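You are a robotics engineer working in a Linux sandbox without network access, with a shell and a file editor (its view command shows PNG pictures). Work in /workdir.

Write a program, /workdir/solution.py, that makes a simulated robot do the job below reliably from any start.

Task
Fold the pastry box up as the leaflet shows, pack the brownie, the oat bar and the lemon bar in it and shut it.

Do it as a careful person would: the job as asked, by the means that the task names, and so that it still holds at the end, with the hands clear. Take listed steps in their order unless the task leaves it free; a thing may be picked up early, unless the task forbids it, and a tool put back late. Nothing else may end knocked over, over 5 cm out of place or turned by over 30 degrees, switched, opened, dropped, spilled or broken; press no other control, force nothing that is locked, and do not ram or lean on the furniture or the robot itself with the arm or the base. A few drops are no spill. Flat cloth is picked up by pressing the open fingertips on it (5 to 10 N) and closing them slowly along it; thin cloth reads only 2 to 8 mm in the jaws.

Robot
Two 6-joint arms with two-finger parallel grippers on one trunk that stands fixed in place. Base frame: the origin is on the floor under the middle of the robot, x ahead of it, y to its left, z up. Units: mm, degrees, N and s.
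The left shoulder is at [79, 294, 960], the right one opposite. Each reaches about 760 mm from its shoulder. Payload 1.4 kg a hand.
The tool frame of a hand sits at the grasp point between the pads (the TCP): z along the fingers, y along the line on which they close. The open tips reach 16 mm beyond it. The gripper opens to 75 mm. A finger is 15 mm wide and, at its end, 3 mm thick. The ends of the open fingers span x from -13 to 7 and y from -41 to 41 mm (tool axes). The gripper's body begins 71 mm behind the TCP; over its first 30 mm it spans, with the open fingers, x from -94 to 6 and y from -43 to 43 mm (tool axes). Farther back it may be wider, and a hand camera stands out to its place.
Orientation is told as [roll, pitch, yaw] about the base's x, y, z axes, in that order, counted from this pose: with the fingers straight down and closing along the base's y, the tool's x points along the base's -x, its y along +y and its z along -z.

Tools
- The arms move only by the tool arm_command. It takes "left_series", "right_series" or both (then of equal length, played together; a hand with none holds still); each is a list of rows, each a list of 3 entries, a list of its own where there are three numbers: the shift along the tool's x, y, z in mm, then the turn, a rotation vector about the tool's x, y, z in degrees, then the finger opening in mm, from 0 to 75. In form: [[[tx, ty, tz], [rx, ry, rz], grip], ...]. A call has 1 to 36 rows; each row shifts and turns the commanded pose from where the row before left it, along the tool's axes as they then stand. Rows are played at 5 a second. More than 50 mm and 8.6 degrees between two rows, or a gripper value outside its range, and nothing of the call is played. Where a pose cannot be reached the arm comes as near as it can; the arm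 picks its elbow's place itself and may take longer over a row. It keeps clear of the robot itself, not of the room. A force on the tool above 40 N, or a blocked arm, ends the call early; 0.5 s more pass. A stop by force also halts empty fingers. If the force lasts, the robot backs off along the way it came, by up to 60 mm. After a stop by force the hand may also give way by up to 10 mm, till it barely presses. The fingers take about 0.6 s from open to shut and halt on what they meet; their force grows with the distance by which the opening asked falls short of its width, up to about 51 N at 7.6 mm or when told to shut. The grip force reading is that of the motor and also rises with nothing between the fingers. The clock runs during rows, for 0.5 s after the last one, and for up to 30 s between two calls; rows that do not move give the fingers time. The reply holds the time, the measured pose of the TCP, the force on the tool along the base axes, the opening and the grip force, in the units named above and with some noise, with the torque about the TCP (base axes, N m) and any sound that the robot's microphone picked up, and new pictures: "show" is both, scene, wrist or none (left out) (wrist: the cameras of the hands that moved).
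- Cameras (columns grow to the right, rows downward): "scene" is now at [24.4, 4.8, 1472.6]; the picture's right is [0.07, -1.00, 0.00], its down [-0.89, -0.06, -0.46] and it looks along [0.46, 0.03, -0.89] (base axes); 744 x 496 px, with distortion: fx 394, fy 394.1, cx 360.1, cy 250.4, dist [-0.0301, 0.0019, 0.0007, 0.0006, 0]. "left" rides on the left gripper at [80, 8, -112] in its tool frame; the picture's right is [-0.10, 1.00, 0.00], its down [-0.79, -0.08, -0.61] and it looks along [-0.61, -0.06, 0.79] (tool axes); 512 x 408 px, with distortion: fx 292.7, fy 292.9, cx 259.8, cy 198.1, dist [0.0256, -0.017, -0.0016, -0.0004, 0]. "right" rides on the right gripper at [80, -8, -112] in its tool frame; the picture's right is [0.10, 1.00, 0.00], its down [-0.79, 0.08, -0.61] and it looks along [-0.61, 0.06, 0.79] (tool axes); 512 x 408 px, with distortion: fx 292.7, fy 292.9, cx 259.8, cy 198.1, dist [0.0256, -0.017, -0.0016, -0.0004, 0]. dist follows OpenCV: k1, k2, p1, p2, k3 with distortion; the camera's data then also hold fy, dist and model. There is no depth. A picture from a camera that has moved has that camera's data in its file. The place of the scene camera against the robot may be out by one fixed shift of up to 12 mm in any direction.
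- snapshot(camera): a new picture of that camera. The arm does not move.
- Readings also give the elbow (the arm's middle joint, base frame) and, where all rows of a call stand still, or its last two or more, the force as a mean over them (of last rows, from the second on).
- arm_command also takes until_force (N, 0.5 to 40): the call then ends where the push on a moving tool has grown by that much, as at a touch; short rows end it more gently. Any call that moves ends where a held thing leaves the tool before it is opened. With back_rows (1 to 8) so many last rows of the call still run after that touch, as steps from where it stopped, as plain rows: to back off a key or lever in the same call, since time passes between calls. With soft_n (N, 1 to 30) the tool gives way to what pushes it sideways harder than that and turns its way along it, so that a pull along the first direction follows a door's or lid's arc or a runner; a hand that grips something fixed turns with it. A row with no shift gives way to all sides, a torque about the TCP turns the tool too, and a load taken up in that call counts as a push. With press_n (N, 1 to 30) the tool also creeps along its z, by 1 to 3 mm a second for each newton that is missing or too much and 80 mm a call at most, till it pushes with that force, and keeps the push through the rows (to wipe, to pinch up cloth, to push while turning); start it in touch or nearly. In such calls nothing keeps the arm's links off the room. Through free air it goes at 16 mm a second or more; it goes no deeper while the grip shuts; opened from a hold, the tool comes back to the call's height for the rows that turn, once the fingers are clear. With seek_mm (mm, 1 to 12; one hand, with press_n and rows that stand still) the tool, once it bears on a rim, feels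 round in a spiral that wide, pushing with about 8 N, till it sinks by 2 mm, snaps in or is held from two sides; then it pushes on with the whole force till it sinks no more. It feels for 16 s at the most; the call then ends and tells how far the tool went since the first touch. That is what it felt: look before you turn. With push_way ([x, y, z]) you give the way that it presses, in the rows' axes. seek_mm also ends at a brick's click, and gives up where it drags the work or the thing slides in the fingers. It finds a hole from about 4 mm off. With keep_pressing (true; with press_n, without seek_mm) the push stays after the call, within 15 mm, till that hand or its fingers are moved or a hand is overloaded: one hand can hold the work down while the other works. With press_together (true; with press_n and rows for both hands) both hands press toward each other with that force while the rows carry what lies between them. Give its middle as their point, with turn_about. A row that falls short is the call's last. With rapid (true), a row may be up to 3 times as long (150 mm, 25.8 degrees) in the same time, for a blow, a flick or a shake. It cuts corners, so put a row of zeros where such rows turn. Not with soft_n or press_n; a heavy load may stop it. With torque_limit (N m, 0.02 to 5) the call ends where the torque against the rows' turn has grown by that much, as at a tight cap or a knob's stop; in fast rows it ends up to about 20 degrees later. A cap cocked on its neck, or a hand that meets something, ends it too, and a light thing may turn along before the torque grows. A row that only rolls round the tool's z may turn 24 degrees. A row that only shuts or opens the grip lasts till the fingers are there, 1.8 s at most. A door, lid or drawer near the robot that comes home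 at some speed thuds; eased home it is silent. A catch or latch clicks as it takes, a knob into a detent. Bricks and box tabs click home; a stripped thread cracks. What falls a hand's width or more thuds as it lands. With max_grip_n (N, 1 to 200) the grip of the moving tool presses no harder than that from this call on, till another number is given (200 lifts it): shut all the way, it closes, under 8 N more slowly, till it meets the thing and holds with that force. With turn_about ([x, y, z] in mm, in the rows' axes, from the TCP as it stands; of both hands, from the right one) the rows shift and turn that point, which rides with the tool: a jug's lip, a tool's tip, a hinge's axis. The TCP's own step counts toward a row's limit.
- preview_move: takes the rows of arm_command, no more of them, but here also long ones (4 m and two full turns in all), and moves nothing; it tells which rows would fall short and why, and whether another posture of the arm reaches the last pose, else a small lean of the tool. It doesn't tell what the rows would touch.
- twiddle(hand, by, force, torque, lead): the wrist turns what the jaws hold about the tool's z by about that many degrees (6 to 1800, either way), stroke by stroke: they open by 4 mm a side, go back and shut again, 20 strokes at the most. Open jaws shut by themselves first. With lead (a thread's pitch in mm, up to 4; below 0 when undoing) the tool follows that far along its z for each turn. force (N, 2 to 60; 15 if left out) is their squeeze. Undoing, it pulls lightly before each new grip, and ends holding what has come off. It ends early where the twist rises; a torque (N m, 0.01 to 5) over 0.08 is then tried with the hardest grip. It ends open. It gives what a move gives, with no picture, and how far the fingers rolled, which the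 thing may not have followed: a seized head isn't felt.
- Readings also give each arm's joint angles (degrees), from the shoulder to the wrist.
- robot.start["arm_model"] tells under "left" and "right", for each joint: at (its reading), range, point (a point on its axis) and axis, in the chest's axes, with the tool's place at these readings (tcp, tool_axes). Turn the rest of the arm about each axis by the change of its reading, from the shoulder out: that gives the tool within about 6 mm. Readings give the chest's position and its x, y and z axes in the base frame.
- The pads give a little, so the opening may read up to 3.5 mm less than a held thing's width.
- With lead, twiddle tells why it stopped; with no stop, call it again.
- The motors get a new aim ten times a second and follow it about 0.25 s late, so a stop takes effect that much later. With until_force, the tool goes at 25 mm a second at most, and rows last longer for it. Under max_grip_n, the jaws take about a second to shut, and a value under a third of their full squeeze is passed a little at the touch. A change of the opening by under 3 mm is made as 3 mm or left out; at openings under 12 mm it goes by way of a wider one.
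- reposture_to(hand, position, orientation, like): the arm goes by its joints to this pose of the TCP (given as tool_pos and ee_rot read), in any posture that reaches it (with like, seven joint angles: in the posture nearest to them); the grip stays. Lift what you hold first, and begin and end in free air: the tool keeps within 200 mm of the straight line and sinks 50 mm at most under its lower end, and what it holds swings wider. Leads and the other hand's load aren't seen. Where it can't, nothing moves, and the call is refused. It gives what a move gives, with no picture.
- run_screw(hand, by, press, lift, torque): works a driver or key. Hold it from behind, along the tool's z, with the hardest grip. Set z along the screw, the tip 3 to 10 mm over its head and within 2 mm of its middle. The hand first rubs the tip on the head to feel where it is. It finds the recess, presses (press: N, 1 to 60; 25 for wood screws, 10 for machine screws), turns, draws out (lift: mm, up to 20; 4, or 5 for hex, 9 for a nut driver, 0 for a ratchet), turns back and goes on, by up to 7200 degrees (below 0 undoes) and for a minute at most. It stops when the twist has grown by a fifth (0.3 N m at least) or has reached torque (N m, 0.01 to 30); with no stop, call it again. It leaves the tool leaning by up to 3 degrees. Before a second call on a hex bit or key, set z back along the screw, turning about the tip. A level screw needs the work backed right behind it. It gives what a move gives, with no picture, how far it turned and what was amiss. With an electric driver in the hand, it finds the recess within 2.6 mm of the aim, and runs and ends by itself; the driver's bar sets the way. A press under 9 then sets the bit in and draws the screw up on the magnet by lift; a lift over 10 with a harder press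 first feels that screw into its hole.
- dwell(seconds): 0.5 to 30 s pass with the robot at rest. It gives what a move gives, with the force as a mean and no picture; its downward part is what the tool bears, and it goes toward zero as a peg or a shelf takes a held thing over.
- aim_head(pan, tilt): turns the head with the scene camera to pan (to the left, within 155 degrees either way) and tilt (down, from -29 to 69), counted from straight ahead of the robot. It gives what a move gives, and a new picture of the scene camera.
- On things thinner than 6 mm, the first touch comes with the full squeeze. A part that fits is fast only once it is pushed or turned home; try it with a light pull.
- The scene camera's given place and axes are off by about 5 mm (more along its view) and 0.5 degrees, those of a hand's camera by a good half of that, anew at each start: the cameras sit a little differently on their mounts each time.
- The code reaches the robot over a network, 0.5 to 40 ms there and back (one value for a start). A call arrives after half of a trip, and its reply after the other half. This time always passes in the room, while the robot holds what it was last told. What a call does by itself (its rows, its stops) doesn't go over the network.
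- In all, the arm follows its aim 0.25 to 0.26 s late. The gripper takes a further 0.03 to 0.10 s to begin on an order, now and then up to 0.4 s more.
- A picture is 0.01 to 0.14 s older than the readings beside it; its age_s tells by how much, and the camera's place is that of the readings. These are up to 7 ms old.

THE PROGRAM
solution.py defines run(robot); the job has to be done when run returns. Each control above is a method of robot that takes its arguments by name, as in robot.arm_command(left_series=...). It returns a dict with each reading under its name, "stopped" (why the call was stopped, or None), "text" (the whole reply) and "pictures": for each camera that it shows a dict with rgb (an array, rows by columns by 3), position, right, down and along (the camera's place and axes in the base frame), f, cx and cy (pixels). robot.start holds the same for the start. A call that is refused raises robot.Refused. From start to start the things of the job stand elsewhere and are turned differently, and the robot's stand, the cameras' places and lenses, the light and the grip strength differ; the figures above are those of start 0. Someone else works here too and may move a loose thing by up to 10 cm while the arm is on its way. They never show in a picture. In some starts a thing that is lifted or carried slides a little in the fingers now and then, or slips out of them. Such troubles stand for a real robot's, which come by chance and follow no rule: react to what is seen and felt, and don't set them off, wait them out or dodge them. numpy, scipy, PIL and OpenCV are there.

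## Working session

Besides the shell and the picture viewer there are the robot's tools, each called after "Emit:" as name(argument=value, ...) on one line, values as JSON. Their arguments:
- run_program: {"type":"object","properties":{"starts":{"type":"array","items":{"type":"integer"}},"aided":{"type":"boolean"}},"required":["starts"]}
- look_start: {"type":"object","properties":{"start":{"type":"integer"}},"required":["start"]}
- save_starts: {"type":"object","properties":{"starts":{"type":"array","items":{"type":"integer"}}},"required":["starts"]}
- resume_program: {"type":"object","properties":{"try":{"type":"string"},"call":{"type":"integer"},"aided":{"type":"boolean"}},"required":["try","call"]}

Start 0 reads:
time: 0.0
left_tool_pos: [338.5, 202.2, 951.8]
left_ee_rot: [0.1, 0.2, -0.1]
left_ft_force: [0.1, -0.5, -0.6]
left_ft_torque: [0.0, 0.0, -0.05]
left_opening: 74.9
left_gripper_force: 0.0
left_joint angles: [16.9, 14.7, 0.0, 94.4, 71.2, 90.0, 16.8]
left_elbow: [143.0, 275.0, 1215.1]
right_tool_pos: [277.4, -436.0, 949.5]
right_ee_rot: [-0.6, -0.1, -0.1]
right_ft_force: [-0.2, 0.1, 0.8]
right_ft_torque: [0.0, 0.01, 0.01]
right_opening: 74.9
right_gripper_force: 0.0
right_joint angles: [-27.2, 5.1, 0.0, 106.3, 68.3, 90.5, -27.1]
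right_elbow: [99.1, -320.0, 1223.1]
chest position: [-0.1, 0.1, 960.0]
chest axes: [[1.0, 0.0, 0.0], [0.0, 1.0, 0.0], [0.0, 0.0, 1.0]]
head pan, tilt: [3.9, 62.8]
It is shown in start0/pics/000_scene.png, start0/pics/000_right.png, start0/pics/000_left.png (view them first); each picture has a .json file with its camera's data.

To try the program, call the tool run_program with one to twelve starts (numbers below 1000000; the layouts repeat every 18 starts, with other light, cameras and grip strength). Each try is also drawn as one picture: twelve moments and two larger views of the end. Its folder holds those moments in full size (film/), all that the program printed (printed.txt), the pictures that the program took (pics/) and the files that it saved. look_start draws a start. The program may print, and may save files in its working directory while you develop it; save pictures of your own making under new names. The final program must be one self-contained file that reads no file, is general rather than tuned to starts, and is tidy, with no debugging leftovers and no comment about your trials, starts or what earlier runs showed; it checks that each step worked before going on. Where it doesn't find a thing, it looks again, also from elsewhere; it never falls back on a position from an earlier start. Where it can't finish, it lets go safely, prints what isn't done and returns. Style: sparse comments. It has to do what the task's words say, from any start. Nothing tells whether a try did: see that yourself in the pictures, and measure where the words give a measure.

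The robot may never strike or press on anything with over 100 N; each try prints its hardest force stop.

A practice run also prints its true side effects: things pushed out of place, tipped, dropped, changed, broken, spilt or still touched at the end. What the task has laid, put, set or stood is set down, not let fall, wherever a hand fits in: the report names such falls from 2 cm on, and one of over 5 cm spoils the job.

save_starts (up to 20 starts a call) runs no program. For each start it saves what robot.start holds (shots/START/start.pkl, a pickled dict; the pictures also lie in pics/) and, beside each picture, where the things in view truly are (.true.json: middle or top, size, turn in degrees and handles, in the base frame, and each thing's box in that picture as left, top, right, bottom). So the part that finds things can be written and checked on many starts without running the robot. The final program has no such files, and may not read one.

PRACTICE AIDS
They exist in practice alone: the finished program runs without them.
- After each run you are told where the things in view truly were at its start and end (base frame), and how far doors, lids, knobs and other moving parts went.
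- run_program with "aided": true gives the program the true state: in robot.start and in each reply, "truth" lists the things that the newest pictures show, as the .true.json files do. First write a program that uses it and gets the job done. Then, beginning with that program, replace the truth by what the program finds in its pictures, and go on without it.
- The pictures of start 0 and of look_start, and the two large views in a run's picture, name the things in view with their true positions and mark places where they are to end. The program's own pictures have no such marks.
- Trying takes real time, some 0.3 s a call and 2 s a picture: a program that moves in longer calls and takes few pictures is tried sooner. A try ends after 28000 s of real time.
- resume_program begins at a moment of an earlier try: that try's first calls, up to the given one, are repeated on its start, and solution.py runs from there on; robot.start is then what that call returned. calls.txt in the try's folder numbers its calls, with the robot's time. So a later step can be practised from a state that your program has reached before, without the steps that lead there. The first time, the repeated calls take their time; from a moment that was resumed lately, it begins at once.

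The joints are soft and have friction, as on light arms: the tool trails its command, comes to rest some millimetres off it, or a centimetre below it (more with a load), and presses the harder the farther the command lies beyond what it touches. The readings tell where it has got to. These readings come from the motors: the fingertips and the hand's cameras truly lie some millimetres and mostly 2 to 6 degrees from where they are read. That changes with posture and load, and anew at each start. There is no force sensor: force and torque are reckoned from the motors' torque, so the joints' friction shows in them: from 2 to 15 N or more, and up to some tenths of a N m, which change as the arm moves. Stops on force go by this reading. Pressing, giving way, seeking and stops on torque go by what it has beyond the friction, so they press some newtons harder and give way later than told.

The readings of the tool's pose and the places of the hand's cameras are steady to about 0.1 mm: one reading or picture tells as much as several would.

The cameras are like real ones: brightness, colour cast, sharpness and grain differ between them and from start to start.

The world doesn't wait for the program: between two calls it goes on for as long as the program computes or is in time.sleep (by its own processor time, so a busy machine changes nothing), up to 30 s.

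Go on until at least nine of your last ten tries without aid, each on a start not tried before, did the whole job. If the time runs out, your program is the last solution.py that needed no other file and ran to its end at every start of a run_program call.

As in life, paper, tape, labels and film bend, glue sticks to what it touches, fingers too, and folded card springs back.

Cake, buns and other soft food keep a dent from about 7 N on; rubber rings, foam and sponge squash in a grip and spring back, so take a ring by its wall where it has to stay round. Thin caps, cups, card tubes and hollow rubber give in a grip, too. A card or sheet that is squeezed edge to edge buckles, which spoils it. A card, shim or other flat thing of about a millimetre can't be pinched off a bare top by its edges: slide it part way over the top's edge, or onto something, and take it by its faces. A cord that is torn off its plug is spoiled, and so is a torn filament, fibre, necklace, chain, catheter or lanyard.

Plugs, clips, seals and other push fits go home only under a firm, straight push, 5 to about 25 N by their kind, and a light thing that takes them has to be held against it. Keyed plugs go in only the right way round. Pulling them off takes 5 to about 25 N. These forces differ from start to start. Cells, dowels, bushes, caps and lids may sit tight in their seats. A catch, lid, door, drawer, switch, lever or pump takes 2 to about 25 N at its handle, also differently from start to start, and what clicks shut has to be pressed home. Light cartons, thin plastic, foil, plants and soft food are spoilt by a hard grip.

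```bash
cd /workdir; ls -laR . | head -50; cat start0/pics/*.json; nproc; free -g; python3 -V
```

```text
.:
total 16
drwxr-xr-x  4 agent agent 4096 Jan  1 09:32 .
drwxr-xr-x 22 root  root  4096 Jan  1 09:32 ..
drwxr-xr-x  2 agent agent 4096 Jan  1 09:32 pics
drwxr-xr-x  3 agent agent 4096 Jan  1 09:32 start0

./pics:
total 8
drwxr-xr-x 2 agent agent 4096 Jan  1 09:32 .
drwxr-xr-x 4 agent agent 4096 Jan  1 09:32 ..

./start0:
total 12
drwxr-xr-x 3 agent agent 4096 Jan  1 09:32 .
drwxr-xr-x 4 agent agent 4096 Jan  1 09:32 ..
drwxr-xr-x 2 agent agent 4096 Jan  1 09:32 pics

./start0/pics:
total 1000
drwxr-xr-x 2 agent agent   4096 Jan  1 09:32 .
drwxr-xr-x 3 agent agent   4096 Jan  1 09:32 ..
-rw-r--r-- 1 agent agent    275 Jan  1  1970 000_left.json
-rw-r--r-- 1 agent agent 283515 Jan  1  1970 000_left.png
-rw-r--r-- 1 agent agent    276 Jan  1  1970 000_right.json
-rw-r--r-- 1 agent agent 239985 Jan  1  1970 000_right.png
-rw-r--r-- 1 agent agent    271 Jan  1  1970 000_scene.json
-rw-r--r-- 1 agent agent 472722 Jan  1  1970 000_scene.png
{"position": [259.7, 209.8, 1063.8], "right": [0.0986, 0.9951, 0.0009], "down": [0.7891, -0.0788, 0.6093], "along": [0.6064, -0.0595, -0.793], "f": 292.7, "cx": 259.8, "cy": 198.1, "fy": 292.9, "dist": [0.0256, -0.017, -0.0016, -0.0004, 0], "model": "radial", "age_s": 0.114}{"position": [196.7, -441.7, 1060.0], "right": [-0.0955, 0.9953, -0.0108], "down": [0.786, 0.0821, 0.6128], "along": [0.6108, 0.0501, -0.7902], "f": 292.7, "cx": 259.8, "cy": 198.1, "fy": 292.9, "dist": [0.0256, -0.017, -0.0016, -0.0004, 0], "model": "radial", "age_s": 0.097}{"position": [24.4, 4.8, 1472.6], "right": [0.0679, -0.9977, 0.0], "down": [-0.8871, -0.0604, -0.4577], "along": [0.4566, 0.0311, -0.8891], "f": 394.0, "cx": 360.1, "cy": 250.4, "fy": 394.1, "dist":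 [-0.0301, 0.0019, 0.0007, 0.0006, 0], "model": "radial", "age_s": 0.101}2
               total        used        free      shared  buff/cache   available
Mem:               3           0           3           0           0           3
Swap:              0           0           0
Python 3.13.15
```

View /workdir/start0/pics/000_scene.png

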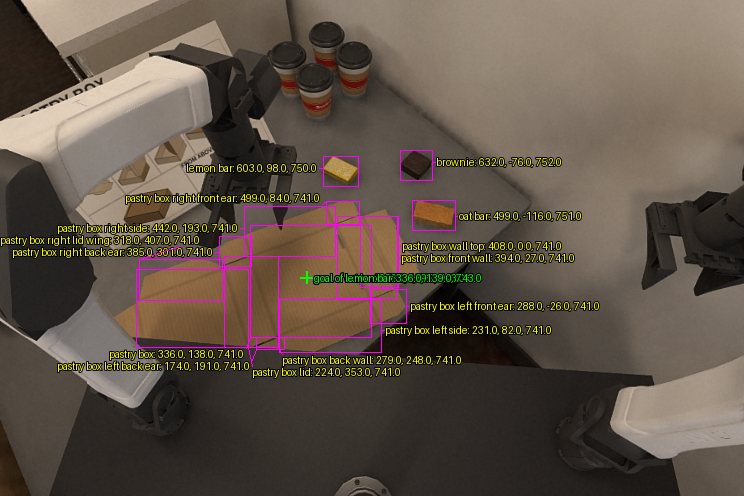

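View /workdir/start0/pics/000_left.png

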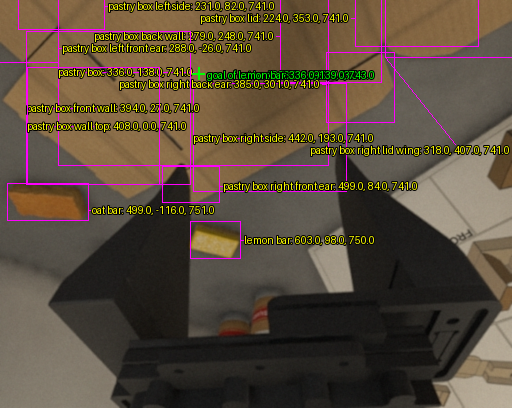

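View /workdir/start0/pics/000_right.png

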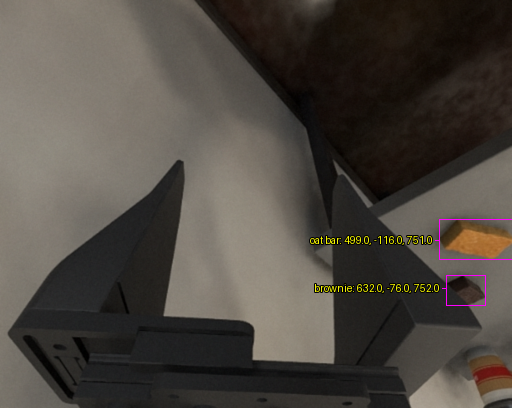

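Emit:
save_starts(starts=[0,1,2,3,4,5,6,7,8,9,10,11,12,13,14,15,16,17])

```text
shots/0: start.pkl, pics/000_scene.true.json, pics/000_right.true.json, pics/000_left.true.json
shots/1: start.pkl, pics/000_scene.true.json, pics/000_right.true.json, pics/000_left.true.json
shots/2: start.pkl, pics/000_scene.true.json, pics/000_right.true.json, pics/000_left.true.json
shots/3: start.pkl, pics/000_scene.true.json, pics/000_right.true.json, pics/000_left.true.json
shots/4: start.pkl, pics/000_scene.true.json, pics/000_right.true.json, pics/000_left.true.json
shots/5: start.pkl, pics/000_scene.true.json, pics/000_right.true.json, pics/000_left.true.json
shots/6: start.pkl, pics/000_scene.true.json, pics/000_right.true.json, pics/000_left.true.json
shots/7: start.pkl, pics/000_scene.true.json, pics/000_right.true.json, pics/000_left.true.json
shots/8: start.pkl, pics/000_scene.true.json, pics/000_right.true.json, pics/000_left.true.json
shots/9: start.pkl, pics/000_scene.true.json, pics/000_right.true.json, pics/000_left.true.json
shots/10: start.pkl, pics/000_scene.true.json, pics/000_right.true.json, pics/000_left.true.json
shots/11: start.pkl, pics/000_scene.true.json, pics/000_right.true.json, pics/000_left.true.json
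shots/12: start.pkl, pics/000_scene.true.json, pics/000_right.true.json, pics/000_left.true.json
shots/13: start.pkl, pics/000_scene.true.json, pics/000_right.true.json, pics/000_left.true.json
shots/14: start.pkl, pics/000_scene.true.json, pics/000_right.true.json, pics/000_left.true.json
shots/15: start.pkl, pics/000_scene.true.json, pics/000_right.true.json, pics/000_left.true.json
shots/16: start.pkl, pics/000_scene.true.json, pics/000_right.true.json, pics/000_left.true.json
shots/17: start.pkl, pics/000_scene.true.json, pics/000_right.true.json, pics/000_left.true.json
```

```bash
cd /workdir; ls shots/0 shots/0/pics; cat shots/0/pics/000_scene.true.json; python3 -c "
import pickle
d=pickle.load(open('shots/0/start.pkl','rb'))
for k,v in d.items():
    if k=='pictures':
        for c,p in v.items(): print(c,{a:(b if a!='rgb' else b.shape) for a,b in p.items()})
    else: print(k,v)
"; pip list 2>/dev/null
```

```text
shots/0:
pics
start.pkl

shots/0/pics:
000_left.json
000_left.png
000_left.true.json
000_right.json
000_right.png
000_right.true.json
000_scene.json
000_scene.png
000_scene.true.json
{"time_s": 0.0, "things": [{"name": "pastry box", "centre": [336.0, 138.0, 741.0], "size": [183.0, 193.0, 3.0], "yaw": 28.0, "tilt": 0, "foot_top_z": [740.0, 743.0], "box": [250, 225, 371, 337]}, {"name": "brownie", "centre": [632.0, -76.0, 752.0], "size": [55.0, 55.0, 24.0], "yaw": -35.0, "tilt": 0, "foot_top_z": [740.0, 764.0], "box": [400, 150, 432, 180]}, {"name": "pastry box inside", "top": [336.0, 139.0, 743.0], "size": [156.0, 156.0], "yaw": 28.0}, {"name": "oat bar", "centre": [499.0, -116.0, 751.0], "size": [85.0, 45.0, 22.0], "yaw": -102.0, "tilt": 0, "foot_top_z": [740.0, 762.0], "box": [412, 200, 455, 230]}, {"name": "lemon bar", "centre": [603.0, 98.0, 750.0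], "size": [70.0, 45.0, 21.0], "yaw": 63.0, "tilt": 0, "foot_top_z": [740.0, 761.0], "box": [323, 156, 358, 186]}, {"name": "pastry box back wall", "centre": [279.0, 248.0, 741.0], "moves": "turns", "axis": [0.89, 0.46, 0.0], "pivot": [292.0, 223.0, 741.0], "now": -0.0, "shut_open": [90.0, 0.0], "box": [224, 256, 278, 347]}, {"name": "pastry box right side", "centre": [442.0, 193.0, 741.0], "moves": "turns", "axis": [0.46, -0.89, 0.0], "pivot": [417.0, 180.0, 741.0], "now": 0.0, "shut_open": [90.0, 0.0], "box": [244, 206, 335, 256]}, {"name": "pastry box right back ear", "centre": [385.0, 301.0, 741.0], "handles": [[371.0, 319.0, 741.0]], "moves": "turns", "axis": [0.89, 0.46, 0.0], "pivot": [399.0, 276.0, 741.0], "now": 0.0, "shut_open": [90.0, 0.0], "box": [219, 236, 251, 266]}, {"name": "pastry box left side", "centre": [231.0, 82.0, 741.0], "moves": "turns", "axis": [-0.46, 0.89, 0.0], "pivot": [255.0, 95.0, 741.0], "now": 0.0, "shut_open": [90.0, 0.0], "box": [279, 299, 381, 352]}, {"name": "pastry box left back ear", "centre": [174.0, 191.0, 741.0], "handles": [[173.0, 216.0, 741.0]], "moves": "turns", "axis": [0.89, 0.46, 0.0], "pivot": [187.0, 165.0, 741.0], "now": 0.0, "shut_open": [90.0, 0.0], "box": [256, 337, 284, 349]}, {"name": "pastry box front wall", "centre": [394.0, 27.0, 741.0], "moves": "turns", "axis": [-0.89, -0.46, 0.0], "pivot": [381.0, 52.0, 741.0], "now": -0.0, "shut_open": [90.0, 0.0], "box": [337, 216, 397, 298]}, {"name": "pastry box lid", "centre": [224.0, 353.0, 741.0], "moves": "turns", "axis": [0.89, 0.46, 0.0], "pivot": [266.0, 272.0, 741.0], "now": 0.0, "shut_open": [90.0, 0.0], "box": [136, 269, 248, 347]}, {"name": "pastry box right front ear", "centre": [499.0, 84.0, 741.0], "handles": [[505.0, 62.0, 741.0]], "moves": "turns", "axis":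 [-0.89, -0.46, 0.0], "pivot": [486.0, 111.0, 741.0], "now": -0.0, "shut_open": [90.0, 0.0], "box": [326, 201, 359, 224]}, {"name": "pastry box right lid wing", "centre": [318.0, 407.0, 741.0], "handles": [[328.0, 426.0, 741.0]], "moves": "turns", "axis": [0.46, -0.89, 0.0], "pivot": [301.0, 394.0, 741.0], "now": 0.0, "shut_open": [90.0, 0.0], "box": [139, 259, 222, 300]}, {"name": "pastry box wall top", "centre": [408.0, 0.0, 741.0], "moves": "turns", "axis": [-0.89, -0.46, 0.0], "pivot": [407.0, 3.0, 741.0], "now": -0.0, "shut_open": [90.0, 0.0], "box": [360, 216, 398, 287]}, {"name": "pastry box left front ear", "centre": [288.0, -26.0, 741.0], "handles": [[308.0, -41.0, 741.0]], "moves": "turns", "axis": [-0.89, -0.46, 0.0], "pivot": [273.0, 0.0, 741.0], "now": -0.0, "shut_open": [90.0, 0.0], "box": [370, 289, 406, 323]}]}stopped None
text time: 0.0
left_tool_pos: [338.5, 202.2, 951.8]
left_ee_rot: [0.1, 0.2, -0.1]
left_ft_force: [0.1, -0.5, -0.6]
left_ft_torque: [0.0, 0.0, -0.05]
left_opening: 74.9
left_gripper_force: 0.0
left_joint angles: [16.9, 14.7, 0.0, 94.4, 71.2, 90.0, 16.8]
left_elbow: [143.0, 275.0, 1215.1]
right_tool_pos: [277.4, -436.0, 949.5]
right_ee_rot: [-0.6, -0.1, -0.1]
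right_ft_force: [-0.2, 0.1, 0.8]
right_ft_torque: [0.0, 0.01, 0.01]
right_opening: 74.9
right_gripper_force: 0.0
right_joint angles: [-27.2, 5.1, 0.0, 106.3, 68.3, 90.5, -27.1]
right_elbow: [99.1, -320.0, 1223.1]
chest position: [-0.1, 0.1, 960.0]
chest axes: [[1.0, 0.0, 0.0], [0.0, 1.0, 0.0], [0.0, 0.0, 1.0]]
head pan, tilt: [3.9, 62.8]
time 0.0
left_tool_pos [338.5, 202.2, 951.8]
left_ee_rot [0.1, 0.2, -0.1]
left_ft_force [0.1, -0.5, -0.6]
left_ft_torque [0.0, 0.0, -0.05]
left_opening 74.9
left_gripper_force 0.0
left_joint angles [16.9, 14.7, 0.0, 94.4, 71.2, 90.0, 16.8]
left_elbow [143.0, 275.0, 1215.1]
right_tool_pos [277.4, -436.0, 949.5]
right_ee_rot [-0.6, -0.1, -0.1]
right_ft_force [-0.2, 0.1, 0.8]
right_ft_torque [0.0, 0.01, 0.01]
right_opening 74.9
right_gripper_force 0.0
right_joint angles [-27.2, 5.1, 0.0, 106.3, 68.3, 90.5, -27.1]
right_elbow [99.1, -320.0, 1223.1]
chest position [-0.1, 0.1, 960.0]
chest axes [[1.0, 0.0, 0.0], [0.0, 1.0, 0.0], [0.0, 0.0, 1.0]]
head pan, tilt [3.9, 62.8]
scene {'position': array([  24.4,    4.8, 1472.6]), 'right': array([ 0.0679, -0.9977,  0.    ]), 'down': array([-0.8871, -0.0604, -0.4577]), 'along': array([ 0.4566,  0.0311, -0.8891]), 'f': 394.0, 'cx': 360.1, 'cy': 250.4, 'fy': 394.1, 'dist': array([-0.0301,  0.0019,  0.0007,  0.0006,  0.    ]), 'model': 'radial', 'age_s': 0.101, 'rgb': (496, 744, 3)}
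right {'position': array([ 196.7, -441.7, 1060. ]), 'right': array([-0.0955,  0.9953, -0.0108]), 'down': array([0.786 , 0.0821, 0.6128]), 'along': array([ 0.6108,  0.0501, -0.7902]), 'f': 292.7, 'cx': 259.8, 'cy': 198.1, 'fy': 292.9, 'dist': array([ 0.0256, -0.017 , -0.0016, -0.0004,  0.    ]), 'model': 'radial', 'age_s': 0.097, 'rgb': (408, 512, 3)}
left {'position': array([ 259.7,  209.8, 1063.8]), 'right': array([9.860e-02, 9.951e-01, 9.000e-04]), 'down': array([ 0.7891, -0.0788,  0.6093]), 'along': array([ 0.6064, -0.0595, -0.793 ]), 'f': 292.7, 'cx': 259.8, 'cy': 198.1, 'fy': 292.9, 'dist': array([ 0.0256, -0.017 , -0.0016, -0.0004,  0.    ]), 'model': 'radial', 'age_s': 0.114, 'rgb': (408, 512, 3)}
arm_model {'left': {'at': [16.9, 14.72, 0.0, 94.37, 71.17, 90.03, 16.78], 'range': [[-148.0, 173.0], [-88.0, 118.0], [0.0, 0.0], [2.0, 175.0], [-88.0, 88.0], [2.0, 178.0], [-118.0, 118.0]], 'point': [[60.0, 300.0, -40.9], [79.1, 294.2, 0.0], [79.1, 294.2, 0.0], [143.3, 274.7, 255.3], [383.6, 201.7, 231.9], [421.1, 190.3, 157.7], [383.1, 201.8, 122.6]], 'axis': [[0.0, 0.0, -1.0], [0.2907, 0.9568, 0.0], [0.0, 0.0, 0.0], [0.2907, 0.9568, 0.0], [0.2907, 0.9568, 0.0], [0.9568, -0.2907, -0.0045], [0.0042, -0.0018, 1.0]], 'slides': [False, False, False, False, False, False, False], 'tcp': [338.6, 202.2, -8.2], 'tool_axes': [[-1.0, 0.0022, 0.0042], [0.0022, 1.0, 0.0018], [-0.0042, 0.0018, -1.0]]}, 'right': {'at': [-27.25, 5.06, 0.0, 106.26, 68.35, 90.47, -27.1], 'range': [[-148.0, 173.0], [-88.0, 118.0], [0.0, 0.0], [2.0, 175.0], [-88.0, 88.0], [2.0, 178.0], [-118.0, 118.0]], 'point': [[60.0, -300.0, -40.9], [77.8, -309.1, 0.0], [77.8, -309.1, 0.0], [98.5, -319.8, 263.0], [320.8, -434.3, 229.8], [356.3, -452.6, 156.0], [321.2, -434.9, 120.5]], 'axis': [[0.0, 0.0, 1.0], [0.4578,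 0.889, 0.0], [0.0, 0.0, 0.0], [0.4578, 0.889, 0.0], [0.4578, 0.889, 0.0], [-0.889, 0.4578, -0.0058], [0.0013, -0.01, -1.0]], 'slides': [False, False, False, False, False, False, False], 'tcp': [277.4, -436.1, -10.6], 'tool_axes': [[-1.0, 0.0025, -0.0014], [0.0026, 0.9999, -0.01], [0.0013, -0.01, -1.0]]}}
```

```bash
cd /workdir; mkdir -p v; python3 -c "
from PIL import Image, ImageDraw
for g in range(3):
    M=Image.new('RGB',(744*2,496*3))
    for i in range(6):
        s=g*6+i
        im=Image.open(f'shots/{s}/pics/000_scene.png').convert('RGB')
        ImageDraw.Draw(im).text((5,5),str(s),fill=(255,255,0))
        M.paste(im,((i%2)*744,(i//2)*496))
    M.save(f'v/m{g}.png')
"
```

```text
(no output)
```

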